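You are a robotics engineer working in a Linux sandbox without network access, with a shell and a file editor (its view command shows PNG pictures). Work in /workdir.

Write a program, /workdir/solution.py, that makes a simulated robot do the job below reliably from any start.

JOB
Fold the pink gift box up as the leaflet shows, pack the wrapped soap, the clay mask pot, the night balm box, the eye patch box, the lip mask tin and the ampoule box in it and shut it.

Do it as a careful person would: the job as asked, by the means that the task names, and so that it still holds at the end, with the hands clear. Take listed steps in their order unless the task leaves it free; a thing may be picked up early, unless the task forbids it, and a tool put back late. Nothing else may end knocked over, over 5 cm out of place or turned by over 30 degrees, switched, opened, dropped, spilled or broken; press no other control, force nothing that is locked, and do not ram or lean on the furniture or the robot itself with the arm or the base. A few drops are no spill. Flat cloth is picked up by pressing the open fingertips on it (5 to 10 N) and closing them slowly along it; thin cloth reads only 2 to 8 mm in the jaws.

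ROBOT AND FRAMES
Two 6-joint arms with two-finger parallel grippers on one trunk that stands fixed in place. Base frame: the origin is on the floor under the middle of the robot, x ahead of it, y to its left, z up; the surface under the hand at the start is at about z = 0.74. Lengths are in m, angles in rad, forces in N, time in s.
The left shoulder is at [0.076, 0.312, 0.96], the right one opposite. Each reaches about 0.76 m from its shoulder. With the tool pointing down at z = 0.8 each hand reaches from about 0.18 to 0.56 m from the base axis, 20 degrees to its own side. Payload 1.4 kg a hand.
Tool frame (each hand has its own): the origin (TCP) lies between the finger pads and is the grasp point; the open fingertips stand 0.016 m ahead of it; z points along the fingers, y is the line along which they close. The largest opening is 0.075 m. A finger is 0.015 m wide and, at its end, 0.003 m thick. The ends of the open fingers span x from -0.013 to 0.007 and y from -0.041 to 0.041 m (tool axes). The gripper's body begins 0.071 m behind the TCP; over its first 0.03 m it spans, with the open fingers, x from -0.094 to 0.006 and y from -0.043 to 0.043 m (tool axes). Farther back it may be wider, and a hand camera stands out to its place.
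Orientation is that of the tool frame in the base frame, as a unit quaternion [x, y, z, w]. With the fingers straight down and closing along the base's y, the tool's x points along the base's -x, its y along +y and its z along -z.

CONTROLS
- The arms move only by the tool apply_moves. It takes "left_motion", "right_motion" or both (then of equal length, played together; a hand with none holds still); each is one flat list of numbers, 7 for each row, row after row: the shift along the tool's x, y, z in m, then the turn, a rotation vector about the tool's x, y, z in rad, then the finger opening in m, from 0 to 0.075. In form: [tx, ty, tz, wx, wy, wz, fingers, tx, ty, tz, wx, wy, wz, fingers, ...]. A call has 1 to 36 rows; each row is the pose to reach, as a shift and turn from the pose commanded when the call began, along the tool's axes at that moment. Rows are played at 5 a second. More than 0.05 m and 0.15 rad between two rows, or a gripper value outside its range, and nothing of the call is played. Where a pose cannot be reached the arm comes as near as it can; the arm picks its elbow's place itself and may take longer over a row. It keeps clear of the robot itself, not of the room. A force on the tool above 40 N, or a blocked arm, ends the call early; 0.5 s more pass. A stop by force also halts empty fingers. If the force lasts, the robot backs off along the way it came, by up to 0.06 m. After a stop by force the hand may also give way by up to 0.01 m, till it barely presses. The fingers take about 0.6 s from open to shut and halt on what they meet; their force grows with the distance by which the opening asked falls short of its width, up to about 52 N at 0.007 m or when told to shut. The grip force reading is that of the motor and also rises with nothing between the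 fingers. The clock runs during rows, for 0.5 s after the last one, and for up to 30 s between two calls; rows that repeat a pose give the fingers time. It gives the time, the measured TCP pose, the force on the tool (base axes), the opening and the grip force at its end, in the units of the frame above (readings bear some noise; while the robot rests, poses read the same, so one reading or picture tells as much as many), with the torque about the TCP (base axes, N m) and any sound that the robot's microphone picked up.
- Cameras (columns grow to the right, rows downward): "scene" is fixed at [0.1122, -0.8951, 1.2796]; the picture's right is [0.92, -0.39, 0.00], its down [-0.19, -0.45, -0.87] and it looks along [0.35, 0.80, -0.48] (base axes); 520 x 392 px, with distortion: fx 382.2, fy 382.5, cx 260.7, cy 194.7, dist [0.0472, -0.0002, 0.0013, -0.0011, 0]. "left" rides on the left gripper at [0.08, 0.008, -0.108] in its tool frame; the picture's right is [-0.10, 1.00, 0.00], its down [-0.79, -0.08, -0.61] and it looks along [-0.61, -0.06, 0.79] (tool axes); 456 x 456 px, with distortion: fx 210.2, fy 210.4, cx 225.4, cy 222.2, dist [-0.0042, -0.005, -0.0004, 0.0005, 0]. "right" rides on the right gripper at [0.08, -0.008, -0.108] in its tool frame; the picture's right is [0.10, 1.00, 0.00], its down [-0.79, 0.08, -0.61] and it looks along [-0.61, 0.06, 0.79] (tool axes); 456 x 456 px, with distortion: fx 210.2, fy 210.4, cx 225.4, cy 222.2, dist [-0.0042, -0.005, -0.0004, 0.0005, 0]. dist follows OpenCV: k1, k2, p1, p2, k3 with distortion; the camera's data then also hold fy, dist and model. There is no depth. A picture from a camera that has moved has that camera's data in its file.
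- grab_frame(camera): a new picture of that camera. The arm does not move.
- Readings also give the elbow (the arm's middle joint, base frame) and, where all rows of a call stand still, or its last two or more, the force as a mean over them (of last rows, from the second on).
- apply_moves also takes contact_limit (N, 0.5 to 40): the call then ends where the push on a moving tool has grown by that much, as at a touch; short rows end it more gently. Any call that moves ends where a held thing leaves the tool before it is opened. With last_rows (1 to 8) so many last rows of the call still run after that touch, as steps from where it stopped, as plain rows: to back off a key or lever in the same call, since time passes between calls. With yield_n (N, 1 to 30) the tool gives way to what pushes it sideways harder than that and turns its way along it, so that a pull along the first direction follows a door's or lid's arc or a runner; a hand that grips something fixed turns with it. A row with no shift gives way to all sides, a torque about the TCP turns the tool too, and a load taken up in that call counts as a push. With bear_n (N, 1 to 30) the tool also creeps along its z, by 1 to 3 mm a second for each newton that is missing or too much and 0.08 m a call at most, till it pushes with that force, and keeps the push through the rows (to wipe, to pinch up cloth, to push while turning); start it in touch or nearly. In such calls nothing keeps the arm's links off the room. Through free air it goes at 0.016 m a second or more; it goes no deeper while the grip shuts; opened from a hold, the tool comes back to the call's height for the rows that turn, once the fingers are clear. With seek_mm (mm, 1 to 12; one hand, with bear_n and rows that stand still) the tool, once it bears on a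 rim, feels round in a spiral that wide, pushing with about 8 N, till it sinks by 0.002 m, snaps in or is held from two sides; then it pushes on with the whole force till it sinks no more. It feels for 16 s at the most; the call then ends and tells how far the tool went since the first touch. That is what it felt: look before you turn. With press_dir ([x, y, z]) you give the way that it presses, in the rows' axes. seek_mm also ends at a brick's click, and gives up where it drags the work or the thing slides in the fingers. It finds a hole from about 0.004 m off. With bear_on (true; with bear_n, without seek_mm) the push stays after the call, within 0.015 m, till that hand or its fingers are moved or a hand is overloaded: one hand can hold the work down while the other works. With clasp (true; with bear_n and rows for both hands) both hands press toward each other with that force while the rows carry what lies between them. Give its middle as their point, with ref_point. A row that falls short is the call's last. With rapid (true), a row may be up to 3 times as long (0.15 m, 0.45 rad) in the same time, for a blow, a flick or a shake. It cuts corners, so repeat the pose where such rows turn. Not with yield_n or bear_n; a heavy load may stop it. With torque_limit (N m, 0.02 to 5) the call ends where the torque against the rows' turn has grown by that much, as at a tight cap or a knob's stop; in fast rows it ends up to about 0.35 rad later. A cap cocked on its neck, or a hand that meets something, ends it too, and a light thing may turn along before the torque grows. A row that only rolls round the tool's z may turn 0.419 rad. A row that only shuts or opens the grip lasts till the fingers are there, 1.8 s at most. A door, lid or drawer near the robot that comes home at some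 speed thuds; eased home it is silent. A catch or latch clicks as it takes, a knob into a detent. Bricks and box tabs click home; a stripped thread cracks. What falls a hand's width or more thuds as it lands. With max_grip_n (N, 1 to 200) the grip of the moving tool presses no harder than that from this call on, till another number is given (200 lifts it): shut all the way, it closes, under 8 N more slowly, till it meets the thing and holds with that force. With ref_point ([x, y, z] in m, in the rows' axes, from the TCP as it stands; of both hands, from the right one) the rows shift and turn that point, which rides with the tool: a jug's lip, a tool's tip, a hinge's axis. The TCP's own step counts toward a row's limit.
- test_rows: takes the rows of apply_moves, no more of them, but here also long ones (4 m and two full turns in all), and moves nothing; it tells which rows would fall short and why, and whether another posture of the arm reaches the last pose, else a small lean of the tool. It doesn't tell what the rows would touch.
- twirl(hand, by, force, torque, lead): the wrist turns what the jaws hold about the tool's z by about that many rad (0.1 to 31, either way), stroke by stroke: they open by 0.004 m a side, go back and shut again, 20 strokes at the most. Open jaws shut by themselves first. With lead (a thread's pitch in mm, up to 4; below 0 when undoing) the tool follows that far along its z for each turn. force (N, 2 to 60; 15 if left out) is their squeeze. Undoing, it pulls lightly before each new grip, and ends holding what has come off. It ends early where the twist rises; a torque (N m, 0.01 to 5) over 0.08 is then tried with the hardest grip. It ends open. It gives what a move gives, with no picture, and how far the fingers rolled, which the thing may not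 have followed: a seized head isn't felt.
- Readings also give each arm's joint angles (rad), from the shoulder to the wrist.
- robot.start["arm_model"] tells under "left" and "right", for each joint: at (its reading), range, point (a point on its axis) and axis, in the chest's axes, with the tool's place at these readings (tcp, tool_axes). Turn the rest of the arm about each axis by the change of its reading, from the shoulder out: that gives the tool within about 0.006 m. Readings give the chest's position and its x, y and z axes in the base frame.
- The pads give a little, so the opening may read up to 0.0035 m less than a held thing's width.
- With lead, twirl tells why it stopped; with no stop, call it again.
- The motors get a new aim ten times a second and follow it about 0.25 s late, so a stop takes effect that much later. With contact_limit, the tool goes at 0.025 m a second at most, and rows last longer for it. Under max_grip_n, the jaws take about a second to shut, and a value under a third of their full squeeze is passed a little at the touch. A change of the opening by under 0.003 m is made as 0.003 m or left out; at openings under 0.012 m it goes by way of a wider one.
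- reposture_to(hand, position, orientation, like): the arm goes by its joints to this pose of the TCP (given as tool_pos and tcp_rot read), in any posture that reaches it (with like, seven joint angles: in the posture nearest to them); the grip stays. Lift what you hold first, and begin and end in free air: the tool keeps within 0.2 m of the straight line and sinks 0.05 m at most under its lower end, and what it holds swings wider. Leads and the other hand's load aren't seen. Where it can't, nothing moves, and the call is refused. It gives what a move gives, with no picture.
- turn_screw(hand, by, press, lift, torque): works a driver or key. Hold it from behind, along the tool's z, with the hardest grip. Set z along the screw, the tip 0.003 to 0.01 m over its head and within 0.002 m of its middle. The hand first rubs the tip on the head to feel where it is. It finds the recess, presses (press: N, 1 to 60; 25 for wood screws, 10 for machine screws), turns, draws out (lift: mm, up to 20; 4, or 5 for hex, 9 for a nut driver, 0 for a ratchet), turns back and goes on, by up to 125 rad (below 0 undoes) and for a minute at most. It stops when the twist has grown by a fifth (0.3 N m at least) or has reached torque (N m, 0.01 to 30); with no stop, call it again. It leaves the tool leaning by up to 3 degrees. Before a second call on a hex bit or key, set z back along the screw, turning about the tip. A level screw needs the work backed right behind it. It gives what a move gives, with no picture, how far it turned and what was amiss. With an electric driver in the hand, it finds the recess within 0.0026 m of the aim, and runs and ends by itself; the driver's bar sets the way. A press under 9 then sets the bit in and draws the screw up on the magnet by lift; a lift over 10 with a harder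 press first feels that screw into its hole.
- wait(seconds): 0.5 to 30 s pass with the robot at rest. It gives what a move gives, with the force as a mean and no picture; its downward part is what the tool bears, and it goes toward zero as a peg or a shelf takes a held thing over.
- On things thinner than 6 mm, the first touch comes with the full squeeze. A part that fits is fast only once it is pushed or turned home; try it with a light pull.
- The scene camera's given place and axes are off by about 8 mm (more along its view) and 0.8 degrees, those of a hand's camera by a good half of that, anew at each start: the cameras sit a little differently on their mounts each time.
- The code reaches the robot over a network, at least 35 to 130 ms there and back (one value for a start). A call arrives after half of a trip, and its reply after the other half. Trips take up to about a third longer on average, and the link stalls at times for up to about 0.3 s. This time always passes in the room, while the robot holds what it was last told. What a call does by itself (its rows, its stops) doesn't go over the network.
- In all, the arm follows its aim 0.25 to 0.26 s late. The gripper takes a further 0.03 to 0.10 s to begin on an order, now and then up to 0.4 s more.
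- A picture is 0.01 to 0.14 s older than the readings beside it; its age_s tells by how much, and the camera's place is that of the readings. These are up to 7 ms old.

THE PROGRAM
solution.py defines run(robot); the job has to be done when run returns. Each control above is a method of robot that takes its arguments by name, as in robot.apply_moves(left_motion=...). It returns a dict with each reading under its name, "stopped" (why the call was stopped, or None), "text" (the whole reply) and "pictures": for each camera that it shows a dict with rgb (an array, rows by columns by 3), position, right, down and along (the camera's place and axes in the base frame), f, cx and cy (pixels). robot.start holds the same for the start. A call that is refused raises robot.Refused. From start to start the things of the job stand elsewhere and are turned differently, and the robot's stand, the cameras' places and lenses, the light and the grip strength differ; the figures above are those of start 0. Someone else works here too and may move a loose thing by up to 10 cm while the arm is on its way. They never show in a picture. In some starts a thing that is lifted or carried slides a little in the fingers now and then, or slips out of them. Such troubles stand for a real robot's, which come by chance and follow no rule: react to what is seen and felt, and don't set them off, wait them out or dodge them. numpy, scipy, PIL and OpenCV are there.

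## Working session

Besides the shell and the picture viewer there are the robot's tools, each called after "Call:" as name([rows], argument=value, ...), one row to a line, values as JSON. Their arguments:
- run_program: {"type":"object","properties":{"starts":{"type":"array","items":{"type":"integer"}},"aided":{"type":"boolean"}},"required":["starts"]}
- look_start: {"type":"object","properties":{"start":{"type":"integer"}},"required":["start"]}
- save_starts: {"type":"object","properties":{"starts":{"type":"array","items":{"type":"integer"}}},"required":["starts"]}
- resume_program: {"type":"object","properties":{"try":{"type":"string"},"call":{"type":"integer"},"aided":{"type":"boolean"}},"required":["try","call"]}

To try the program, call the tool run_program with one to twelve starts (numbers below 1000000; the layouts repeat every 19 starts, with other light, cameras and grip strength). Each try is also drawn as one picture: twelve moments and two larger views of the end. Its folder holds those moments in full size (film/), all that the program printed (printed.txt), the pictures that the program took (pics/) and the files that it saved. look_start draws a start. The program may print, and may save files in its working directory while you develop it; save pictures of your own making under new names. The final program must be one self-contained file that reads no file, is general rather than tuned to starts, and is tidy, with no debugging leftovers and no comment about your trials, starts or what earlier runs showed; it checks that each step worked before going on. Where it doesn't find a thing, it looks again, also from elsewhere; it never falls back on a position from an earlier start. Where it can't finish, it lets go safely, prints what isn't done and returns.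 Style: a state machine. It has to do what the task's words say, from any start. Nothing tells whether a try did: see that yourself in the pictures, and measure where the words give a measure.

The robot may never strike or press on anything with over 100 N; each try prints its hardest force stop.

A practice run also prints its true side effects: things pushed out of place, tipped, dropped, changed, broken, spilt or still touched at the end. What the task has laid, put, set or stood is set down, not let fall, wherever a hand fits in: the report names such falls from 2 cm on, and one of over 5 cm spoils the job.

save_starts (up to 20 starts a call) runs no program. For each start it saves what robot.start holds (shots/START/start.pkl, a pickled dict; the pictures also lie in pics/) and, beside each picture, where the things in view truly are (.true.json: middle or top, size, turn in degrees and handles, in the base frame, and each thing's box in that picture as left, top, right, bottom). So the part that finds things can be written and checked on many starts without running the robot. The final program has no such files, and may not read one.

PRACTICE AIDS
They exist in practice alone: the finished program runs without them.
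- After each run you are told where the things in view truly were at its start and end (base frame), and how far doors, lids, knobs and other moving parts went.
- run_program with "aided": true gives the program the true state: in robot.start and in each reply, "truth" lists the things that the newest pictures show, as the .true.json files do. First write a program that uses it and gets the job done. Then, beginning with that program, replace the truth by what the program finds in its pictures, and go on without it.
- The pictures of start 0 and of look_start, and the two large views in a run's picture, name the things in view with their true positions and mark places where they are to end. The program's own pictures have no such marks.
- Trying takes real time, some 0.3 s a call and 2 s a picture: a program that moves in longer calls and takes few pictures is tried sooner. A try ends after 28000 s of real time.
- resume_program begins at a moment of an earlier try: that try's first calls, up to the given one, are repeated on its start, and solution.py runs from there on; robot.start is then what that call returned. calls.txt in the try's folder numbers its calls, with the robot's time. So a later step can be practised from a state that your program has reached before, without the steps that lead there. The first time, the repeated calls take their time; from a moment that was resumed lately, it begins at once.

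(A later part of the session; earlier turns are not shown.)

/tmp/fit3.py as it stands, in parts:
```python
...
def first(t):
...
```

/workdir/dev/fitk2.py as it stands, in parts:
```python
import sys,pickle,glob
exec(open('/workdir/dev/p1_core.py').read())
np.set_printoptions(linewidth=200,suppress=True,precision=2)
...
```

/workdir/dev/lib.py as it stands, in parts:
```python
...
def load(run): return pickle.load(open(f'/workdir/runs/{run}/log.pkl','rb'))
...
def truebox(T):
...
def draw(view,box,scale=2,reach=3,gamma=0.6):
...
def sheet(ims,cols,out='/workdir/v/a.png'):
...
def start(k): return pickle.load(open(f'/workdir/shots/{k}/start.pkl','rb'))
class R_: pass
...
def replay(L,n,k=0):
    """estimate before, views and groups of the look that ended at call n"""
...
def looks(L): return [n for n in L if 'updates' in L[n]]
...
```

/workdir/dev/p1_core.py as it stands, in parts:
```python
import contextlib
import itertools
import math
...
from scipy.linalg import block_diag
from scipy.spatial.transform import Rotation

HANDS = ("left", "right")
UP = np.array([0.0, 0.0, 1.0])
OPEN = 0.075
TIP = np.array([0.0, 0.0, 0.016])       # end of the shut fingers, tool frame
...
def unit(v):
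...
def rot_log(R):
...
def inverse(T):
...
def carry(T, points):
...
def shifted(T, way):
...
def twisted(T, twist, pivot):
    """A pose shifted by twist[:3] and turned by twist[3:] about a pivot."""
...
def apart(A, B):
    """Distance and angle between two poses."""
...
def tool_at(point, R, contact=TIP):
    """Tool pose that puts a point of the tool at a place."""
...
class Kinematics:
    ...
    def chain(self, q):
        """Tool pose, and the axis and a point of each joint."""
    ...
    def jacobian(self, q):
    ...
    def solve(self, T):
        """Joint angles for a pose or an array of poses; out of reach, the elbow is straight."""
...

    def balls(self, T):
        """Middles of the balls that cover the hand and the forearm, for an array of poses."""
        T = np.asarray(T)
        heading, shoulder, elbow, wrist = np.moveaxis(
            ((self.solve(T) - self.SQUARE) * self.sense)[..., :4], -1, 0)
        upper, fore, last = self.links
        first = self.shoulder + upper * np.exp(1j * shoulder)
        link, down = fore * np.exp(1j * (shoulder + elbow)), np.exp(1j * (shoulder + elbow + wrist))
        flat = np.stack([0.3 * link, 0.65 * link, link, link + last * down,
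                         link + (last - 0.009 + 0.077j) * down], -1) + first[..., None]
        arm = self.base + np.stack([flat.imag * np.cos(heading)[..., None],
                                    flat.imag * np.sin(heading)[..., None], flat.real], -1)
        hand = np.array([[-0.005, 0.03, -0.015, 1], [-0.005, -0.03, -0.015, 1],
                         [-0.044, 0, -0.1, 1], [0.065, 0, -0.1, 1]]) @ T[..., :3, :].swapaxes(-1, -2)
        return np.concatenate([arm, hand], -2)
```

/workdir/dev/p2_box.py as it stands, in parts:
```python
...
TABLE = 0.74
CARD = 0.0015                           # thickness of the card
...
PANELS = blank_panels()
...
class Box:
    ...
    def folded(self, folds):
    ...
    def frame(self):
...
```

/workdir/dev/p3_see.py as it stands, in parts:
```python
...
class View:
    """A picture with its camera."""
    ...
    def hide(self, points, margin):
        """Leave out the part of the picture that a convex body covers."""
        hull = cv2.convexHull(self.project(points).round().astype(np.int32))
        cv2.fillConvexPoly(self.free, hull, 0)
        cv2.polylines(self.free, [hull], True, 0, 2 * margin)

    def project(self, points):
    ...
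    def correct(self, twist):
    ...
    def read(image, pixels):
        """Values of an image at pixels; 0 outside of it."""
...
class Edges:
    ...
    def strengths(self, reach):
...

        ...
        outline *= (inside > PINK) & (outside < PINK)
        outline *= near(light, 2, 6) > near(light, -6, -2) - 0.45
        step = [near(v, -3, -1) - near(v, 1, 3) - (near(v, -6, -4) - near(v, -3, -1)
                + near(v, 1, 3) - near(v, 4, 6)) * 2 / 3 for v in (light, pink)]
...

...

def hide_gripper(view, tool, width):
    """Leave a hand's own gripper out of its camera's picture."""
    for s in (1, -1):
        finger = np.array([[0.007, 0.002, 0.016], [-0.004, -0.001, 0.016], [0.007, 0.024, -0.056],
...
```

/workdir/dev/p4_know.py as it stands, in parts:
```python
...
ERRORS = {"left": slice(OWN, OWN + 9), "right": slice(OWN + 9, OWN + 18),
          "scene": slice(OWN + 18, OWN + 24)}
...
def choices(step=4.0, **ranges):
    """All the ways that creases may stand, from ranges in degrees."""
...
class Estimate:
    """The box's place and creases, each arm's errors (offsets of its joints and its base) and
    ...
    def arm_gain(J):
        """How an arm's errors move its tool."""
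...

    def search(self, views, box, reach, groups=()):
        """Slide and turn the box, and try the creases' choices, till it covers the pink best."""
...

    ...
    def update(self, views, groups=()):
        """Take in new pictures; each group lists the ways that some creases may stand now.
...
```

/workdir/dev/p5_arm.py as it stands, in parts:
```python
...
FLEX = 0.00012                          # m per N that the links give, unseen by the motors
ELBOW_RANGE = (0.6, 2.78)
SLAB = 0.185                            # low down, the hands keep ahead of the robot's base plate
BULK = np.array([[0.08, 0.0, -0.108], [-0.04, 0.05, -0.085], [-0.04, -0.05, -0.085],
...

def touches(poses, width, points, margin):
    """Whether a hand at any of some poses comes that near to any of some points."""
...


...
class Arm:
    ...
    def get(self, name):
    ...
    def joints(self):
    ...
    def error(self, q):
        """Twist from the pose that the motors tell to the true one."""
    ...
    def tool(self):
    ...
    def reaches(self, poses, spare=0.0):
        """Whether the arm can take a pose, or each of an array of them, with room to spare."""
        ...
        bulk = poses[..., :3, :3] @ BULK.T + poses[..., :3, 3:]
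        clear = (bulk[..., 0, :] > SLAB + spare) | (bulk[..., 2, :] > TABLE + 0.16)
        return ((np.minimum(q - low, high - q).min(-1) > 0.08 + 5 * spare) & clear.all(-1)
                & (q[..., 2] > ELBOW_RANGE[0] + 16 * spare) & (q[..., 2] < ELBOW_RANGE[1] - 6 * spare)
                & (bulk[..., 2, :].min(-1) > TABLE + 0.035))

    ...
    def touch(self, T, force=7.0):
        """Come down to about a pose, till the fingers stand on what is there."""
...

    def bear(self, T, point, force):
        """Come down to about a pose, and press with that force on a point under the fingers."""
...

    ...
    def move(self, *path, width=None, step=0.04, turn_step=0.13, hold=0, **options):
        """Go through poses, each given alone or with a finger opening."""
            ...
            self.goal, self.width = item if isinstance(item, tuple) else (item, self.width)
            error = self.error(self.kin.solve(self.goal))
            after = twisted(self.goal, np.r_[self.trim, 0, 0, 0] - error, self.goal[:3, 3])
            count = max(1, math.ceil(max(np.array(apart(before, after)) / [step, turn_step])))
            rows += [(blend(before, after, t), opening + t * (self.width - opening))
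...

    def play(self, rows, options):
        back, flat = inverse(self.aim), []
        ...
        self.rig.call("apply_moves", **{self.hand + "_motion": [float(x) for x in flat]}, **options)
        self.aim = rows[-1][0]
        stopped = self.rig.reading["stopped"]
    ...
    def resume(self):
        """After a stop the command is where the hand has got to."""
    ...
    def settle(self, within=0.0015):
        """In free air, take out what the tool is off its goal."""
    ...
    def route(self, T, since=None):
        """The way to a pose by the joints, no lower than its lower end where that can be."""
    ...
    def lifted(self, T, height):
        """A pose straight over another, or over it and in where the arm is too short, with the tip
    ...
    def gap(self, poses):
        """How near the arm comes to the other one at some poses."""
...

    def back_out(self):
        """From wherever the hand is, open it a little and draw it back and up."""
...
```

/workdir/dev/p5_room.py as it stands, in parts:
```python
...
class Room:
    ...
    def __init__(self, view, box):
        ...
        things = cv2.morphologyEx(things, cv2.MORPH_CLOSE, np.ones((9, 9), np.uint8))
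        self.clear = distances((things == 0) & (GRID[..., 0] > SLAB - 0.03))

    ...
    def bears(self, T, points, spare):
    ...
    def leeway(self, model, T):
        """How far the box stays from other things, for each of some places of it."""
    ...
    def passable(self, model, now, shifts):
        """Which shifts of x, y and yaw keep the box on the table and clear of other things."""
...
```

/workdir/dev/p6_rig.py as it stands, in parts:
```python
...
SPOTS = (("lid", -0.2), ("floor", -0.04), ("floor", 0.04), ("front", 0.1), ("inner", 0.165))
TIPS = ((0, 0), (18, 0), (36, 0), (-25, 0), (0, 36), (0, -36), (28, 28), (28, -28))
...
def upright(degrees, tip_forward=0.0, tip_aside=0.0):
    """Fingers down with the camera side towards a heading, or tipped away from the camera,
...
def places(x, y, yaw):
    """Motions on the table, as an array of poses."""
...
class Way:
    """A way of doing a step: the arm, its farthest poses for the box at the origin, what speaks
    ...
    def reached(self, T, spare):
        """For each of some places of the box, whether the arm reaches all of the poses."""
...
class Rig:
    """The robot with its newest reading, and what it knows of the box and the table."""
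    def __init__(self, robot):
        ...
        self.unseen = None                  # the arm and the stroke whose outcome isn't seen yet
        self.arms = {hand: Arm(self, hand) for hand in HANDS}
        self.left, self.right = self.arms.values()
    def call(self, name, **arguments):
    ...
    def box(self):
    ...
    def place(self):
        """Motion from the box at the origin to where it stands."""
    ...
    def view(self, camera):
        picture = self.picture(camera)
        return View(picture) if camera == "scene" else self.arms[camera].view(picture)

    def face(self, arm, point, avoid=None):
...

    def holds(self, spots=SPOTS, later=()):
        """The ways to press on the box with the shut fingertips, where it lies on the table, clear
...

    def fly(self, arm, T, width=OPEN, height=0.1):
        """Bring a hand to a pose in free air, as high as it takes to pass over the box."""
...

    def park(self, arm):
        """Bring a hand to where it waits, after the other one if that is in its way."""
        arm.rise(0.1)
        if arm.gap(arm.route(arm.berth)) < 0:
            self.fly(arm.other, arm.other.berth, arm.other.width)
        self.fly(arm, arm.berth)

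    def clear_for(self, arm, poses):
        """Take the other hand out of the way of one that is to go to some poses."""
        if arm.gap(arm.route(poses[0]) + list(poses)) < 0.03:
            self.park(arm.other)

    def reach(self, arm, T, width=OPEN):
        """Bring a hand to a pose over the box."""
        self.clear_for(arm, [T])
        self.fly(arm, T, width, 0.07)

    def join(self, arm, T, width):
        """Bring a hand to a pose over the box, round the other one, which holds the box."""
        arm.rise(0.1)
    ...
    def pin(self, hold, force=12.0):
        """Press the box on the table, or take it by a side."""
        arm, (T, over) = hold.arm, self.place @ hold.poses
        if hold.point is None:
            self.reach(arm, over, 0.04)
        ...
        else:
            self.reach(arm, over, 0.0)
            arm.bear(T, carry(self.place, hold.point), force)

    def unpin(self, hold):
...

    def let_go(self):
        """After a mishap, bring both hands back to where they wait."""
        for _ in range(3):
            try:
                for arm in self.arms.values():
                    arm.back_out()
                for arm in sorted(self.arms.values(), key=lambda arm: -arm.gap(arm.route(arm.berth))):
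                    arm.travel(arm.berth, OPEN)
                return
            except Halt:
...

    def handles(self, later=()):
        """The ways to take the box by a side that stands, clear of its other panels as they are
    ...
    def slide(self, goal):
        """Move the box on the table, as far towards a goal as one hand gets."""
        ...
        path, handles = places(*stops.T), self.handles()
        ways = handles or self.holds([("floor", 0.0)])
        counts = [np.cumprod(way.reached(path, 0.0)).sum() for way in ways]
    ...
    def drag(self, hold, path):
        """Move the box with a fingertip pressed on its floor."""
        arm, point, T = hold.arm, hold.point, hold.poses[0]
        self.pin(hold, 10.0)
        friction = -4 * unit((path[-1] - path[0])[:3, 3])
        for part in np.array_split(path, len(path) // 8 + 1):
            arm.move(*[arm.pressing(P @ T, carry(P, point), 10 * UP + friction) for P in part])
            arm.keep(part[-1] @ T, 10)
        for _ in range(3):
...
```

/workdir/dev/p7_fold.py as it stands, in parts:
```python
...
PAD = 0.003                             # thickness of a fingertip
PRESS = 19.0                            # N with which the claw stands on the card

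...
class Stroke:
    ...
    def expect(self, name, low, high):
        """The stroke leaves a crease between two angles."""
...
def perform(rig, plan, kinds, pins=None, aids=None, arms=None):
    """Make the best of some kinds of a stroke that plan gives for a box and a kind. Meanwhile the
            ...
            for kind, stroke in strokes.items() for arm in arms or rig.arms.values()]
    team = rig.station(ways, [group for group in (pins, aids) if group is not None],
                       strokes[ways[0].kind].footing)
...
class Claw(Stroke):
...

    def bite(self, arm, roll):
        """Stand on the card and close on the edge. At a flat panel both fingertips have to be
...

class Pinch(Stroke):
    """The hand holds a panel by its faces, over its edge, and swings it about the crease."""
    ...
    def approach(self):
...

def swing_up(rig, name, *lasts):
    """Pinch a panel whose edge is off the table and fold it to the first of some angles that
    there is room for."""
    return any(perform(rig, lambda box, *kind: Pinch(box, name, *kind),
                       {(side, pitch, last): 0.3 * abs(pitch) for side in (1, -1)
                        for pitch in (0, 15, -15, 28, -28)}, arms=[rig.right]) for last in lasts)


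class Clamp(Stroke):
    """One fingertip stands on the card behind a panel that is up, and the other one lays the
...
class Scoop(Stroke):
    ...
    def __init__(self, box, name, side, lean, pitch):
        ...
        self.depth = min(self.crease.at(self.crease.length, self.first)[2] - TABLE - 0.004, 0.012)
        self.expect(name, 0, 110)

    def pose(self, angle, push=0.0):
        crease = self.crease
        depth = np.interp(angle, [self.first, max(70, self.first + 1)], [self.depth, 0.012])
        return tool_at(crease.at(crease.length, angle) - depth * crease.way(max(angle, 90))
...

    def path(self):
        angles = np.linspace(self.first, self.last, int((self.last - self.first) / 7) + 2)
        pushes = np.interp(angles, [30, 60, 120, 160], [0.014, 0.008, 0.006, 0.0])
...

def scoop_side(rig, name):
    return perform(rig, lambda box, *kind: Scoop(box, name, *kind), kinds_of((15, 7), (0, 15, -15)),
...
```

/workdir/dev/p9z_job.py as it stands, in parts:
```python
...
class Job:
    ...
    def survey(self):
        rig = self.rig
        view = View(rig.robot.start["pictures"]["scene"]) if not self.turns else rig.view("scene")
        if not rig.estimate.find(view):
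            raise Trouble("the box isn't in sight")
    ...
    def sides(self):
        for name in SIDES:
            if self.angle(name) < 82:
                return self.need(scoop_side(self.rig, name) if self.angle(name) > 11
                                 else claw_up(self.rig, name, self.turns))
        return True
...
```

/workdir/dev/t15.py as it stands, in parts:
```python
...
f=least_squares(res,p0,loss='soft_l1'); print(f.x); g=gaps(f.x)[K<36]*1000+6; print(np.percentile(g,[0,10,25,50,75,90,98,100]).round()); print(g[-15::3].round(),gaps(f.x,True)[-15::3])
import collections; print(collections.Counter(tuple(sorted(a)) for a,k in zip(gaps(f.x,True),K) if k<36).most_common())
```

```bash
cd /workdir; for d in runs/070*; do echo == $d $(grep FIN $d/log.txt | cut -c1-30); grep -E "(bear<pin|press<bite)" $d/log.txt | awk '{k=$2; if(k!=pk && pk!="")print last; if($1!=p1+0){}; pk=k; last=$0} END{print last}' | sed -e 's/\[[0-9 -]*y.*//' | cut -c1-100 | head -8; done; sed -n 1,60p /tmp/dry.py
```

```text
== runs/070_start0 #302 FIN t=413 [406 -217 0 y5
#33   press<bite r tip [ 298 -219    1] err [ 9 11  6] w 74.6 g 0 F [-3  0 23] 
#47   bear<pin l tip [410 -40   2] err [ -5 -19  18] w 0.0 g 35 F [ 2 -1 21] 
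#106   press<bite r tip [ 523 -214   -4] err [ 2 21 18] w 74.9 g 0 F [ 0 -1 27] 
#185   bear<pin l tip [329 -51  -4] err [ 19 -27  22] w 0.0 g 36 F [-2  3 12] 
== runs/070_start1 #677 FIN t=904 [413 -243 0 y-1
#15   bear<pin r tip [ 415 -145   -1] err [1 4 6] w 0.0 g 43 F [-3  0 14] 
#31   press<bite r tip [ 345 -134   -1] err [15 -2  8] w 74.5 g 0 F [-2  1 23] 
#48   bear<pin l tip [473  20  -2] err [ -4 -24  24] w 0.0 g 45 F [ 5  0 18] 
#565   press<bite r tip [ 557 -317   -5] err [18 15 22] w 74.2 g 0 F [-2  0 24] 
#671   bear<pin l tip [414 -78   2] err [  8 -13  15] w 0.0 g 42 F [ 0  2 20] 
== runs/070_start2 #156 FIN t=200 [442 -428 0 y-3
#32   bear<pin r tip [ 424 -384    0] err [1 1 6] w 0.0 g 44 F [ 4 -2 16] 
#46   press<bite r tip [ 348 -346   -2] err [22 10 10] w 74.7 g 0 F [-4  1 26] 
== runs/070_start3 #338 FIN t=425 [423 -308 0 y15
#106   press<bite r tip [ 267 -333    5] err [ 8 21  9] w 74.5 g 0 F [ 0 -2 21] 
#121   bear<pin l tip [ 324 -142    3] err [ -2 -24  21] w 0.0 g 42 F [ 1  1 20] 
#149   press<bite r tip [ 521 -264   -1] err [ 12 -17  18] w 74.5 g 0 F [-3  1 27] 
#221   bear<pin l tip [ 321 -156    2] err [ 22 -43  32] w 0.0 g 42 F [-2  1  9] 
== runs/070_start7 #592 FIN t=717 [410 -313 0 y10
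#15   bear<pin r tip [ 455 -305    0] err [ 6 -6  7] w 0.0 g 40 F [ 2  3 16] 
#50   press<bite r tip [ 315 -321   -1] err [ 13 -18  10] w 74.6 g 0 F [-4  2 24] 
#68   bear<pin l tip [ 420 -146    0] err [ 32 -37  37] w 0.0 g 40 F [-1  2 14] 
#389   press<bite r tip [ 498 -258   -3] err [10 -8 13] w 74.6 g 0 F [ 3  1 21] 
#466   bear<pin l tip [ 320 -160    9] err [27 -6 27] w 0.0 g 39 F [-2 -2 21] 
== runs/070_start8 #589 FIN t=879 [446 -236 0 y-1
#37   press<bite r tip [380 -65  -1] err [13  2 11] w 74.2 g 0 F [-1  2 23] 
#55   bear<pin r tip [ 416 -303   -2] err [4 8 8] w 0.0 g 41 F [-1  1 18] 
#357   press<bite r tip [ 547 -294   -4] err [13 22 21] w 74.9 g 0 F [ 1 -1 24] 
#576   bear<pin l tip [385 -71  -3] err [16 -6 15] w 0.0 g 41 F [-4  3 18] 
exec(open('/workdir/dev/lib.py').read())
PREP=pickle.load(open('/tmp/prep.pkl','rb'))
def dry(k):
    r=R_(); r.start=start(k); job=Job(r); rig=job.rig; E=rig.estimate; out=[]
    pic,T,b=PREP[k]; v=View(pic); v.pose=T; E.place(Box(*b),0.001); rig.room=Room(v,rig.box)
    def slide(goal): out.append('>%.2f,%.2f,%.0f'%(goal[0],goal[1],np.degrees(goal[2]))); E.mean[:3]=goal
    rig.slide=slide
    def setf(**f):
        for n,a in f.items(): E.mean[SLOT[n]]=np.radians(a)
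    def perform(rig,plan,kinds,pins=None,aids=None,arms=None):
        t=time.time(); strokes={kind:plan(rig.model,*kind) for kind in kinds}
        ways=[Way(arm,s.poses(),kinds[kind],kind=kind,elbow=s.elbow) for kind,s in strokes.items() for arm in arms or rig.arms.values()]
        team=rig.station(ways,[g for g in (pins,aids) if g is not None],strokes[ways[0].kind].footing)
        s=strokes[ways[0].kind]; n=type(s).__name__; t=time.time()-t; slow='(%.0fs)'%t if t>5 else ''
        if not team: out.append('NO-'+n+slow); return False
        out.append(n[:2]+(team[0].arm.hand[0] if arms is None else '')+slow); name=list(s.outcomes[0][0])[0]
        f={'Claw':{name:20},'Scoop':{name:90},'Fork':{name:79},'Squeeze':{name:94},'Lift':dict(front=31,inner=66,top=6),'Tuck':dict(front=90,top=86,inner=94),'Pinch':{name:48 if name=='flap' else 70},'Clamp':{name:93},'Hoist':dict(back=22),'Shut':dict(back=88,lid=92)}[n]
        setf(**f); return True
    globals()['perform']=perform
    for name,(state,most) in list(job.states.items())[1:]:
        try:
            while not state(): pass
        except Trouble as e: out.append('TROUBLE'); break
        out.append('|')
    print(k,'%.2f,%.2f,%.0f'%(b[0],b[1],np.degrees(b[2])),' '.join(out),flush=True)
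for k in eval(sys.argv[1]): dry(k)
```

```bash
cd /workdir; cp -r dev /workdir/bak_070 2>/dev/null; python3 - <<'EOF'
import re
def sub(f,a,b,n=1):
    s=open(f).read(); assert s.count(a)>=1,(f,a[:60]); assert n==0 or s.count(a)==n,(f,a[:60],s.count(a)); open(f,'w').write(s.replace(a,b))
def between(f,a,b,new):
    s=open(f).read(); i=s.index(a); j=s.index(b,i) if b else len(s); open(f,'w').write(s[:i]+new+s[j:])
open('/workdir/dev/ed.py','w').write('''def sub(f,a,b,n=1):
    f='/workdir/dev/'+f; s=open(f).read(); assert s.count(a)>=1,(f,a[:60]); assert n==0 or s.count(a)==n,(f,a[:60],s.count(a)); open(f,'w').write(s.replace(a,b))
def between(f,a,b,new):
    f='/workdir/dev/'+f; s=open(f).read(); assert s.count(a)==1,(f,a,s.count(a)); i=s.index(a); j=s.index(b,i+1) if b else len(s); open(f,'w').write(s[:i]+new+s[j:])
''')
exec(open('/workdir/dev/ed.py').read())
# ---- core
sub('p1_core.py','from scipy.spatial.transform','from scipy.spatial.distance import cdist\nfrom scipy.spatial.transform')
sub('p1_core.py','import contextlib\n','import collections\nimport contextlib\n')
between('p1_core.py','    def balls(self, T):',None,'''    def balls(self, T):
        """Middles of balls that cover the arm, for a pose or an array of poses: three on the upper
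        arm, three on the forearm, two on the wrist, the fingers, the palm's ends and the camera."""
        T = np.asarray(T)
        heading, *bends = np.moveaxis(((self.solve(T) - self.SQUARE) * self.sense)[..., :4], -1, 0)
        links = np.exp(1j * np.cumsum(np.stack(bends, -1), -1)) * self.links
        motor = 1 + (-0.009 + 0.077j) / self.links[2]
        flat = self.shoulder + links @ np.array([[0.33, 0.66, 1, 1, 1, 1, 1, 1],
                                                 [0, 0, 0, 0.3, 0.65, 1, 1, 1],
                                                 [0, 0, 0, 0, 0, 0, 1, motor]])
        arm = self.base + np.stack([flat.imag * np.cos(heading)[..., None],
                                    flat.imag * np.sin(heading)[..., None], flat.real], -1)
        hand = np.array([[-0.005, 0.03, -0.015, 1], [-0.005, -0.03, -0.015, 1],
                         [-0.06, 0.035, -0.08, 1], [-0.06, -0.035, -0.08, 1], [0.075, 0, -0.12, 1]])
        return np.concatenate([arm, hand @ T[..., :3, :].swapaxes(-1, -2)], -2)
''')
# ---- see
between('p3_see.py','def hide_gripper(',None,'''def hide_fingers(view, tool, width):
    for s in (1, -1):
        finger = np.array([[0.007, 0.002, 0.016], [-0.004, -0.001, 0.016], [0.007, 0.024, -0.056],
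                           [-0.05, 0.0, -0.035], [0.007, 0.0, -0.056]])
        view.hide(carry(tool, (finger + [0, width / 2, 0]) * [1, s, 1]), 4)
''')
sub('p3_see.py','''        hull = cv2.convexHull(self.project(points).round().astype(np.int32))
        cv2.fillConvexPoly(self.free, hull, 0)
        cv2.polylines(self.free, [hull], True, 0, 2 * margin)
''','''        points = points[(points - self.pose[:3, 3]) @ self.pose[:3, 2] > 0]
        if len(points):
            hull = cv2.convexHull(self.project(points).round().astype(np.int32))
            cv2.fillConvexPoly(self.free, hull, 0)
            cv2.polylines(self.free, [hull], True, 0, 2 * margin)
''')
# ---- know
sub('p4_know.py','''    def search(self, views''','''    def learn(self, hand, slopes, miss, doubt):
        """Take in one measure that depends on an arm's errors."""
        row = np.zeros(len(self.mean))
        row[ERRORS[hand]] = slopes
        spread = self.cov @ row
        gain = spread / (row @ spread + doubt ** 2)
        self.mean, self.cov = self.mean + gain * miss, self.cov - np.outer(gain, spread)

    def search(self, views''')
# ---- arm
between('p5_arm.py','SLAB = 0.185','def touches(','''SLAB = 0.21                             # low down, the hands keep ahead of the robot's base plate
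BULK = np.array([[0.08, 0.0, -0.108], [-0.04, 0.05, -0.085], [-0.04, -0.05, -0.085],
                 [-0.09, 0.0, -0.085], [-0.04, 0.0, -0.17]])        # camera, palm and wrist
RADII = np.array([50, 50, 54, 40, 40, 50, 35, 45, 22, 22, 40, 40, 35]) / 1000   # of an arm's balls
LIMBS = ([0, 2], [2, 5], [5, 6, 7], [6, 7, 12], [6, 10, 11])        # the balls that hang together
AROUND = np.array([unit(way) for way in itertools.product((-1, 0, 1), repeat=3) if any(way)])


def arms_apart(first, second):
    """The least gap between one arm's balls at some poses and the other's at some others.
    Axes of the second before that of its poses are kept."""
    between = cdist(second.reshape(-1, 3), first.reshape(-1, 3)) - np.tile(RADII, len(first))
    return (between.min(1).reshape(second.shape[:-1]) - RADII).min((-2, -1))


''')
sub('p5_arm.py','''        hide_gripper(view, tool, width)
        return view
''','''        hide_fingers(view, tool, width)
        view.hide(carry(tool, [[0.007, y, z] for y in (-0.2, 0.2) for z in (-0.055, -0.13)]), 4)
        return view

    def hide(self, view):
        """Leave the arm out of a picture from elsewhere."""
        hide_fingers(view, self.tool(), self.get("gripper_width"))
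        hulls = self.kin.balls(self.tool())[:, None] + 0.9 * RADII[:, None, None] * AROUND
        for limb in LIMBS:
            view.hide(hulls[limb].reshape(-1, 3), 1)
''')
sub('p5_arm.py','''(bulk[..., 2, :] > TABLE + 0.16)
''','''(bulk[..., 2, :] > TABLE + 0.17)
''')
sub('p5_arm.py','''                & (bulk[..., 2, :].min(-1) > TABLE + 0.035))''','''                & (bulk[..., 2, :].min(-1) > TABLE + 0.035) & (poses[..., 0, 3] > SLAB - 0.03))''')
sub('p5_arm.py','''    def bear(self, T, point, force):''','''    def feel(self, point, height):
        """A point of the hand stands on something that high: learn from it how the arm is off."""
        T, gain = self.tool(), Estimate.arm_gain(self.kin.jacobian(self.joints()))
        point = carry(T, point)
        miss = height - point[2] - FLEX * (self.get("force")[2] - 2)
        if abs(miss) < 0.008:
            slopes = gain[2] + np.cross(point - T[:3, 3], UP) @ gain[3:]
            self.rig.estimate.learn(self.hand, slopes, miss, 0.001)
            self.trim = self.trim + T[:3, 3] - self.tool()[:3, 3]

    def bear(self, T, point, force):''')
between('p5_arm.py','''            error = self.error(self.kin.solve(self.goal))''','''            count = max(''','''            after = self.motor_pose(self.goal)
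''')
between('p5_arm.py','''    def play(self, rows, options):''','''        self.aim = rows[-1][0]''','''    def motor_pose(self, T):
        return twisted(T, np.r_[self.trim, 0, 0, 0] - self.error(self.kin.solve(T)), T[:3, 3])

    def motion(self, rows):
        back, flat = inverse(self.aim), []
        for T, width in rows:
            D = back @ T
            flat += [*D[:3, 3], *rot_log(D[:3, :3]), min(max(width, 0.0), OPEN)]
        return {self.hand + "_motion": [float(x) for x in flat]}

    def play(self, rows, options):
        self.rig.call("apply_moves", **self.motion(rows), **options)
''')
between('p5_arm.py','    def back_out(self):',None,'''    def free_to(self, T):
        """Whether the hand can rise and go to a pose without coming near the other arm."""
        over = self.lifted(self.goal, 0.1)
        return self.gap([over] + self.route(T, over)) > min(0.012, self.gap([self.goal]) - 0.002)

    def back_out(self):
        """Take a short step that the robot allows: up, back along the fingers, and away from the
        other arm."""
        low = carry(self.goal, TIP)[2] < TABLE + 0.1
        wanted = unit(1.5 * UP - self.goal[:3, 2] if low else (self.berth - self.goal)[:3, 3] + 0.01 * UP)
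        ways = np.vstack([wanted, AROUND[AROUND[:, 2] > -0.1 * (not low) - 0.01]])
        poses = np.array([shifted(self.goal, 0.035 * way) for way in ways])
        merit = ways @ wanted + self.reaches(poses) + [40 * min(self.gap([T]), 0.02) for T in poses]
        for T in poses[np.argsort(-merit)]:
            rows = self.motion([(self.motor_pose(T), self.width)])
            if "fall short" not in self.rig.call("test_rows", **rows)["text"]:
                return self.move(T, step=0.02)
''')
sub('p5_room.py','SLAB - 0.03','SLAB - 0.055')
# ---- rig
sub('p6_rig.py','''        self.arms = {hand''','''        self.tries, self.dice = collections.Counter(), np.random.default_rng(0)
        self.arms = {hand''')
sub('p6_rig.py','''        return View(picture) if camera == "scene" else self.arms[camera].view(picture)
''','''        view = View(picture) if camera == "scene" else self.arms[camera].view(picture)
        view.correct(view.gain @ self.estimate.mean[ERRORS[camera]])
        for hand in set(HANDS) - {camera}:
            self.arms[hand].hide(view)
        return view
''')
between('p6_rig.py','    def holds(self','    def fly(','''    def holds(self, spots=SPOTS, later=(), width=0.0):
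        """The ways to press on the box with the fingertips, where it lies on the table, clear
        of its panels as they are now and as they will be folded later."""
        model, found = self.model, []
        rims, frames = np.vstack([model.folded(f).rims() for f in ({}, *later)]), model.frames()
        tips = [tip for tip in TIPS if not (width and tip[1])]
        for (name, v), u in itertools.product(spots, (0.0, -0.05, 0.05)):
            if carry(frames[name], [u, v, 0.0])[2] > TABLE + 0.006:
                continue
            point = np.array([u, v, TABLE + CARD])
            for degrees, tip in itertools.product(range(0, 360, 20), tips):
                T = tool_at(point, upright(degrees, *tip))
                if not touches([shifted(T, k * UP) for k in (0, 0.02, 0.04)], width, rims, 0.009):
                    asked = shifted(T, -0.04 * T[:3, 2] * [1, 1, 0])    # as the wrist gives way
                    found += [Way(arm, [T, shifted(T, 0.08 * UP), asked], point=point, width=width,
                                  cost=0.06 * math.hypot(*tip) + 10 * abs(u))
                              for arm in self.arms.values()]
        return found

    @staticmethod
    def team(ways, helps, T, spare, limit):
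        """For a place of the box, the best of some ways of doing a step and the best of each group
        of ways for the other hand to help, if less than a limit speaks against the whole."""
        best, helpers = None, {}
        for way in sorted(ways, key=lambda way: way.cost):
            price, team, other = way.price(T), [way], way.arm.other
            for n, group in enumerate(helps):
                if price >= limit:
                    break
                if (other, n) not in helpers:
                    group = [each for each in group if each.arm is other]
                    poses = T @ np.array([each.poses for each in group])
                    good = other.reaches(poses, spare).all(1)
                    helpers[other, n] = [*itertools.compress(group, good)], other.kin.balls(poses[good])
                group, balls = helpers[other, n]
                if not group:
                    price = np.inf
                    break
                gaps = arms_apart(way.arm.kin.balls(T @ way.poses[group[0].beside]), balls)
                costs = np.where(gaps > 0.006 + spare / 2, 250 * np.maximum(0.03 - gaps, 0)
                                 + [each.cost for each in group], np.inf)
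                price, team = price + costs.min(), team + [group[int(np.argmin(costs))]]
            if price < limit:
                limit, best = price, team
        return limit, best

    def choose(self, ways, helps, footing, goals, fares, spare, limit=np.inf):
        """Of some places of the box, in the order of what it costs to get there, the best one for
        a step: what speaks against it, the place, and the ways to work there."""
        T, best = places(*goals.T), (limit, None, None)
        able = (np.array([way.reached(T, spare) for way in ways]) & self.room.bears(T, footing, spare)
                & (self.room.leeway(self.model, T) > 0.012 + spare))
        found = 0
        for k in np.flatnonzero(able.any(0))[:400]:
            if fares[k] + 2 > best[0] or found > 60:
                break
            price, team = self.team([*itertools.compress(ways, able[:, k])], helps, T[k], spare,
                                    best[0] - fares[k])
            best = (price + fares[k], goals[k], team) if team else best
            found += best[0] < np.inf
        return best

    def station(self, ways, helps=(), footing=(), unrest=0.0):
        """See to it that the box stands where one of some ways of doing a step is in reach,
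        together with one way of each group of helps, and with the points of footing over the
        table; unrest speaks against its present place. It gives the best ways, or None."""
        for _ in range(5 if ways and all(helps) else 0):
            now = self.estimate.mean[:3].copy()
            price, _, team = min((self.choose(ways, helps, footing, now[None], [unrest + fare], spare)
                                  for spare, fare in ((0.008, 0), (0.0, 3))), key=lambda best: best[0])
            for spare, step in ((0.016, 0.03), (0.008, 0.02)):
                shifts = np.array(np.meshgrid(*[step * scale * np.arange(-count, count + 1) for
                                                scale, count in ((1, 9), (1.5, 8), (8, 5))]))
                shifts = shifts.reshape(3, -1).T
                fares = 3 + 15 * np.linalg.norm(shifts * [1, 1, 0.2], axis=1)
                order = np.argsort(fares)[1:]
                order = order[fares[order] + 2 < price]
                order = order[self.room.passable(self.model, now, shifts[order])]
                goal = self.choose(ways, helps, footing, now + shifts[order], fares[order], spare,
                                   price)[1]
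                if goal is not None:
                    break
            if goal is None:
                return team
            self.slide(goal)
            unrest = 0.0
        return None

''')
between('p6_rig.py','    def park(self','    def clear_for(','''    def park(self, arm):
        """Bring a hand to where it waits, and the other one too if that is in its way."""
        if arm.free_to(arm.berth):
            self.fly(arm, arm.berth)
        else:
            self.withdraw()

    def withdraw(self):
        """Bring both hands to where they wait, from wherever they are."""
        for arm in [self.left, self.right] * 8:
            if apart(arm.goal, arm.berth)[0] > 0.001:
                with contextlib.suppress(Halt):
                    if carry(arm.goal, TIP)[2] > TABLE + 0.08 and arm.free_to(arm.berth):
                        self.fly(arm, arm.berth)
                        continue
                with contextlib.suppress(Halt):
                    arm.back_out()

''')
sub('p6_rig.py','''        if arm.gap(arm.route(poses[0]) + list(poses)) < 0.03:''','''        over = [arm.lifted(T, 0.1) for T in (arm.goal, poses[0])]
        if arm.gap(over + arm.route(poses[0]) + list(poses)) < 0.025:''')
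sub('p6_rig.py','''        arm, (T, over) = hold.arm, self.place @ hold.poses
''','''        arm, (T, over) = hold.arm, self.place @ hold.poses[:2]
''')
sub('p6_rig.py','''            self.reach(arm, over, 0.0)
            arm.bear(T, carry(self.place, hold.point), force)
''','''            self.reach(arm, over, hold.width)
            arm.bear(T, carry(self.place, hold.point), force)
            if T[2, 2] < -0.99:
                arm.feel(TIP, TABLE + CARD)
''')
between('p6_rig.py','    def let_go(self):','    def handles(','''    def let_go(self):
        """After a mishap, open both hands a little and bring them back to where they wait."""
        for arm in self.arms.values():
            arm.resume()
            with contextlib.suppress(Halt):
                arm.move(width=min(arm.get("gripper_width") + 0.02, OPEN), hold=2, max_grip_n=200)
        self.withdraw()

''')
sub('p6_rig.py','''ways = handles or self.holds([("floor", 0.0)])''','''ways = handles or self.holds([("floor", 0.0), ("lid", -0.17)], width=OPEN)''')
sub('p6_rig.py','''        """Move the box with a fingertip pressed on its floor."""''','''        """Move the box with the open fingertips pressed on it."""''')
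sub('p6_rig.py','self.pin(hold, 10.0)','self.pin(hold, 13.0)')
sub('p6_rig.py','10 * UP + friction','13 * UP + friction')
sub('p6_rig.py','@ T, 10)','@ T, 13)',0)
# ---- fold
between('p7_fold.py','''    team = rig.station(ways''','''    if not team:''','''    groups, stroke = [group for group in (pins, aids) if group is not None], strokes[ways[0].kind]
    deed = (type(stroke).__name__, *stroke.outcomes[0][0])
    for way in itertools.chain(ways, *groups):          # what has failed is tried in other ways
        way.cost += min(2 * rig.tries[deed], 8) * rig.dice.random()
    team = rig.station(ways, groups, stroke.footing, 1.5 * rig.tries[deed])
    rig.tries[deed] += 1
''')
between('p7_fold.py','    def bite(self','class Pinch(','''    def bite(self, arm):
        """Close till the fingers stall on the edge."""
        for over in (-0.002, -0.006, -0.01):
            arm.move(width=self.inset + self.crease.length + over, hold=2, max_grip_n=25)
            if arm.get("grip_force") > 9:
                break

    def play(self, arm):
        last = max(r for r in range(self.roll, 49) if r == self.roll or arm.reaches(self.pose(r, 0.06)))
        inward = unit((arm.kin.base - self.crease.point) * [1, 1, 0])
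        roll = (-1.0 if self.flat else 1.7) + inward @ self.crease.out      # the arm gives way
        arm.touch(self.pose(roll))
        arm.trim = np.zeros(3)
        self.press(arm, [roll], 0.4 * self.flat)
        arm.feel(self.sole(OPEN, 0), TABLE + CARD)
        self.bite(arm)
        with contextlib.suppress(Slip):
            self.press(arm, [roll + 6], 0, width=self.crease.length - 0.002, max_grip_n=SQUEEZE)
            self.press(arm, np.linspace(roll + 6, last, 7)[1:], 0)
        down = arm.tool()[:3, 2]
        roll = math.degrees(math.atan2(down @ self.crease.out, -down[2]))
        arm.width = arm.get("gripper_width")
        self.press(arm, [roll], 0, OPEN, 8, width=OPEN, max_grip_n=200)
        arm.trim, place = np.zeros(3), carry(arm.tool(), self.sole(OPEN, 0))
        arm.move(self.pose(roll, place=place + 0.012 * UP), self.pose(0, place=place + 0.08 * UP),
                 step=0.02)


def claw_up(rig, name):
    """Bring a flat panel's edge off the table, with as long a roll as there is room for."""
    return perform(rig, lambda box, *kind: Claw(box, name, *kind),
                   {(side, pitch, roll, elbow): cost + (pitch < 0) + 6 * (side < 0)
                    for roll, elbow, cost in ((40, 1.15, 0), (31, 1.05, 3), (26, 0.85, 9))
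                    for pitch in (8, -8) for side in (1, -1)}, arms=[rig.right])


''')
sub('p7_fold.py','''PRESS = 19.0 ''','''SQUEEZE = 10.0                          # N with which it holds the edge
PRESS = 19.0 ''')
between('p7_fold.py','def swing_up(','class Clamp(','''def swing_up(rig, name, *lasts):
    """Pinch a panel whose edge is off the table and fold it to the first of some angles that
    there is room for."""
    return perform(rig, lambda box, *kind: Pinch(box, name, *kind),
                   {(side, pitch, last): 0.2 * abs(pitch) + 5 * k for k, last in enumerate(lasts)
                    for side in (1, -1) for pitch in (0, 15, -15, 28, -28)}, arms=[rig.right])


''')
sub('p7_fold.py','''        self.expect(name, 0, 110)

    def pose(self, angle, push=0.0):''','''        self.expect(name, 0, 110)
        self.outcomes += [choices(5.0, **{ear: (-25, 10)}) for ear, panel in PANELS.items()
                          if panel.parent == name and abs(box.folds[ear]) < 0.5]

    def pose(self, angle, push=0.0):''')
between('p7_fold.py','''    def path(self):
        angles = np.linspace(self.first, self.last''','def scoop_side(','''    def path(self, last):
        angles = np.linspace(self.first, last, int((last - self.first) / 7) + 2)
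        pushes = np.interp(angles, [30, 60, 120, 160], [0.014, 0.008, 0.006, 0.0])
        return list(map(self.pose, angles, pushes))

    def retreat(self, last):
        """Let the panel come back to where it stays."""
        return [*map(self.pose, np.linspace(last, 88, 9)[1:]), self.pose(88, -0.006),
                shifted(self.pose(88, -0.006), 0.05 * UP)]

    def poses(self):
        return self.approach()[::2] + self.path(self.last)[::-5] + self.retreat(self.last)[-1:]

    def play(self, arm):
        _, near, down = self.approach()
        arm.move(near, step=0.025, hold=1)
        arm.settle()
        arm.move(down, self.path(150)[0], step=0.01, hold=1)
        arm.move(*self.path(150))
        for angle in np.linspace(150, self.last, 6)[1:]:
            arm.move(self.pose(angle))
            if arm.get("force")[2] > 20:
                break
        arm.move(hold=6)
        arm.move(*self.retreat(angle))


''')
sub('p9z_job.py',', self.turns))','))',0)
sub('p9z_job.py','self.angle(name) < 82','self.angle(name) < 78')
sub('p9z_job.py','''        view = View(rig.robot.start["pictures"]["scene"]) if not self.turns else rig.view("scene")
''','''        view = rig.view("scene")
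''')
EOF
grep -n "claw_up" dev/*.py | grep -v keep_ | head
```

```text
dev/p7_fold.py:136:def claw_up(rig, name):
dev/p9z_job.py:68:                                 else claw_up(self.rig, name))
dev/p9z_job.py:86:                         else claw_up(self.rig, "inner"))
dev/p9z_job.py:95:                                 or claw_up(self.rig, name))
dev/t19.py:11:            claw_up(rig,n,0,0); rig.estimate.assume(n,np.radians(15),0.01)
```

```bash
cd /workdir; python3 - <<'EOF'
exec(open('/workdir/dev/ed.py').read())
sub('p5_arm.py','            self.trim = self.trim + T[:3, 3] - self.tool()[:3, 3]\n','            self.goal = self.tool() @ inverse(T) @ self.goal\n')
EOF
cat >> dev/lib.py <<'EOF'
def rig_at(L,n,E=None):
    r=R_(); r.start=L[0]['start']; rig=Rig(r); rig.reading=L[n]['last']
    if E: rig.estimate=E
    return rig
def box_err(E,T):
    b=truebox(T); c=carry(E.box.frame(),[0,0.002,0]); return np.array([(c[0]-b.x)*1000,(c[1]-b.y)*1000,np.degrees(E.mean[2]-b.yaw)])
EOF
cat > /tmp/a.py <<'EOF'
exec(open('/workdir/dev/lib.py').read())
ims=[]
for k in eval(sys.argv[1]):
    L=load(f'070_start{k}'); txt=open(f'/workdir/runs/070_start{k}/log.txt').read().split('\n'); o=[]
    for n in looks(L):
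        line=[l for l in txt if l.startswith(f'#{n} GLANCE') or l.startswith(f'#{n} LOOK')][0].split()
        if n<5: continue
        E,views,groups=replay(L,n); rig=rig_at(L,n,E)
        for v in views:
            v.correct(v.gain@E.mean[ERRORS[v.camera]])
            for h in set(HANDS)-{v.camera}: rig.arms[h].hide(v)
        ok=E.update(views,groups); e=box_err(E,L[n]['T'])
        o.append(f"{line[1][0]}{n}:{line[4]}>{E.agreement:.2f}"+(f"(e{np.hypot(*e[:2]):.0f})" if np.hypot(*e[:2])>5 else ''))
        if k==8 and line[1][0]=='G' and len(ims)<6 and n>200:
            for v in views:
                im=draw(v,E.box,1); im[v.free<1]//=2; ims.append(im)
    print(k,' '.join(o))
if ims: sheet(ims,3)
EOF
(python3 /tmp/a.py "[0,1,3]" > /tmp/o1 2>&1 &) ; python3 /tmp/a.py "[7,8]"; sleep 5; cat /tmp/o1
```

```text
7 L22:0.76>0.76 G25:0.69>0.69 L40:0.71>0.71 G43:0.64>0.65 L59:0.66>0.66 G71:0.61>0.63 L83:0.57>0.57 L93:0.61>0.61 G96:0.61>0.61 L111:0.59>0.59 G114:0.55>0.55 L138:0.58>0.58 G141:0.57>0.57(e5) L166:0.58>0.58 G169:0.54>0.54 L194:0.57>0.57 G197:0.55>0.55 L222:0.57>0.57 L232:0.61>0.61 G235:0.60>0.60 L259:0.61>0.61 G262:0.61>0.61 L286:0.58>0.58 G289:0.58>0.58 L313:0.60>0.60 G316:0.55>0.55 L342:0.59>0.59 L352:0.68>0.68 G355:0.62>0.62 L378:0.61>0.61 G381:0.61>0.61 L399:0.56>0.56 G411:0.52>0.52(e6) L423:0.53>0.53 L432:0.54>0.54 G443:0.54>0.55 L460:0.66>0.66 G469:0.51>0.51
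8 G11:0.61>0.60(e6) L27:0.63>0.63 G30:0.60>0.59 L47:0.65>0.65 G58:0.41>0.44 L70:0.56>0.54 L80:0.46>0.46(e5) G84:0.54>0.53 L100:0.50>0.50 G103:0.54>0.54 L128:0.50>0.50 G131:0.53>0.52 L156:0.50>0.50 G159:0.52>0.51 L175:0.51>0.51 G178:0.52>0.51 L202:0.50>0.50 G205:0.51>0.50 L229:0.52>0.52 L238:0.54>0.54(e6) G241:0.50>0.49 L265:0.49>0.49 G268:0.49>0.48 L292:0.48>0.48 G295:0.50>0.48 L319:0.47>0.47 L328:0.51>0.51 G331:0.49>0.48 L346:0.48>0.48 G349:0.46>0.45 L366:0.47>0.47 G376:0.41>0.41 L387:0.46>0.46 L396:0.46>0.46 G408:0.42>0.43 L424:0.53>0.53 G434:0.36>0.35(e7) L450:0.41>0.41 G461:0.35>0.37 L477:0.46>0.46 G487:0.41>0.42 L497:0.40>0.40(e13) G508:0.38>0.39 L518:0.41>0.41 G530:0.30>0.29 L546:0.43>0.43 G558:0.37>0.37 L568:0.43>0.43 G579:0.45>0.45 L589:0.49>0.49
0 G11:0.61>0.67 L24:0.69>0.67 G27:0.58>0.63 L42:0.68>0.66 G50:0.57>0.61 L65:0.61>0.61 L75:0.59>0.58 G78:0.60>0.60 L95:0.63>0.61 G98:0.57>0.59 L115:0.60>0.58 G127:0.51>0.51 L140:0.57>0.55 G152:0.51>0.52 L169:0.65>0.65 L179:0.56>0.56
1 L21:0.66>0.65 G24:0.71>0.67 L40:0.74>0.73 G51:0.60>0.60 L63:0.61>0.60 L72:0.57>0.56 G75:0.60>0.61 L100:0.64>0.64 G103:0.59>0.60 L128:0.59>0.59 G131:0.58>0.59 L156:0.58>0.58 G159:0.57>0.57 L185:0.59>0.58 L195:0.61>0.61 G198:0.56>0.57 L223:0.60>0.59 G226:0.55>0.55 L251:0.59>0.58 G254:0.56>0.56 L279:0.58>0.58 G282:0.57>0.57 L308:0.62>0.61 L317:0.56>0.54 G320:0.52>0.53 L346:0.57>0.56 G349:0.54>0.54 L375:0.59>0.57 G378:0.55>0.56 L403:0.59>0.59 G406:0.55>0.55 L431:0.63>0.62 G434:0.59>0.59 L460:0.56>0.55 G463:0.54>0.55 L488:0.54>0.54 G491:0.53>0.53 L517:0.56>0.56 L526:0.57>0.56 G529:0.53>0.55 L554:0.55>0.54 G557:0.51>0.49 L574:0.47>0.46 G584:0.41>0.41 L597:0.46>0.46 L609:0.55>0.55 G620:0.48>0.50 L637:0.58>0.58 G648:0.35>0.35(e8) L664:0.51>0.51 G674:0.42>0.44
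3 G11:0.65>0.71 L23:0.68>0.68 G26:0.66>0.67 L38:0.68>0.68 G41:0.61>0.66 L53:0.68>0.68 G56:0.65>0.66 L68:0.68>0.68 G71:0.59>0.64 L84:0.65>0.65 G87:0.62>0.62 L98:0.62>0.62 G101:0.58>0.63 L115:0.65>0.65 G124:0.60>0.62(e5) L140:0.60>0.60 G143:0.56>0.55 L158:0.49>0.49(e16) G174:0.51>0.52(e16) L187:0.53>0.53(e8) G197:0.53>0.55(e10) L214:0.59>0.59(e7)
```

View /workdir/v/a.png

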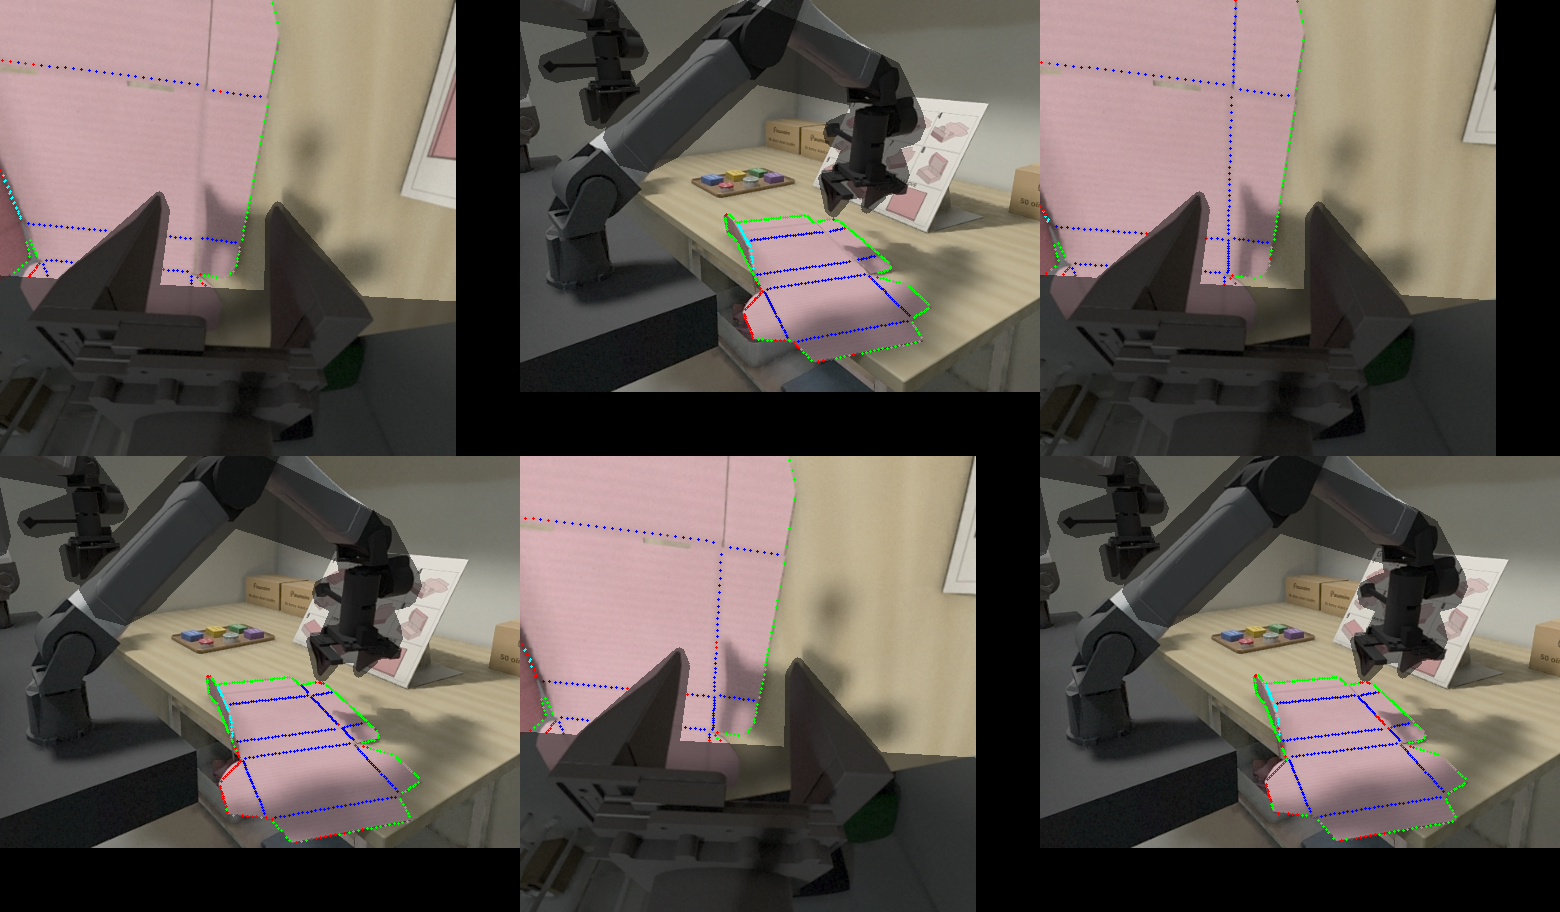

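```bash
cd /workdir; python3 - <<'EOF'
exec(open('/workdir/dev/ed.py').read())
sub('p3_see.py','        outline *= near(light, 2, 6) > near(light, -6, -2) - 0.45\n','')
s=open('/tmp/a.py').read()
s=s.replace("if n<5: continue","if n<{0:0,1:550,3:130,7:400,8:400}[k]: continue").replace("k==8 and line[1][0]=='G' and len(ims)<6 and n>200","(k,n) in((3,158),(8,497),(8,530))")
open('/tmp/a.py','w').write(s)
EOF
python3 /tmp/a.py "[1,3,7,8]"
```

```text
1 L554:0.55>0.55 G557:0.51>0.53 L574:0.47>0.49 G584:0.41>0.45 L597:0.46>0.49 L609:0.55>0.56 G620:0.48>0.51 L637:0.58>0.58 G648:0.35>0.42 L664:0.51>0.51 G674:0.42>0.44
3 L140:0.60>0.60 G143:0.56>0.59 L158:0.49>0.52(e16) G174:0.51>0.56(e16) L187:0.53>0.54(e8) G197:0.53>0.55(e10) L214:0.59>0.59(e7)
7 G411:0.52>0.56(e6) L423:0.53>0.54 L432:0.54>0.57 G443:0.54>0.56 L460:0.66>0.66 G469:0.51>0.55
8 G408:0.42>0.52 L424:0.53>0.58 G434:0.36>0.44 L450:0.41>0.47 G461:0.35>0.44 L477:0.46>0.51 G487:0.41>0.44 L497:0.40>0.45 G508:0.38>0.49 L518:0.41>0.47 G530:0.30>0.40 L546:0.43>0.52 G558:0.37>0.44 L568:0.43>0.48 G579:0.45>0.49 L589:0.49>0.52
```

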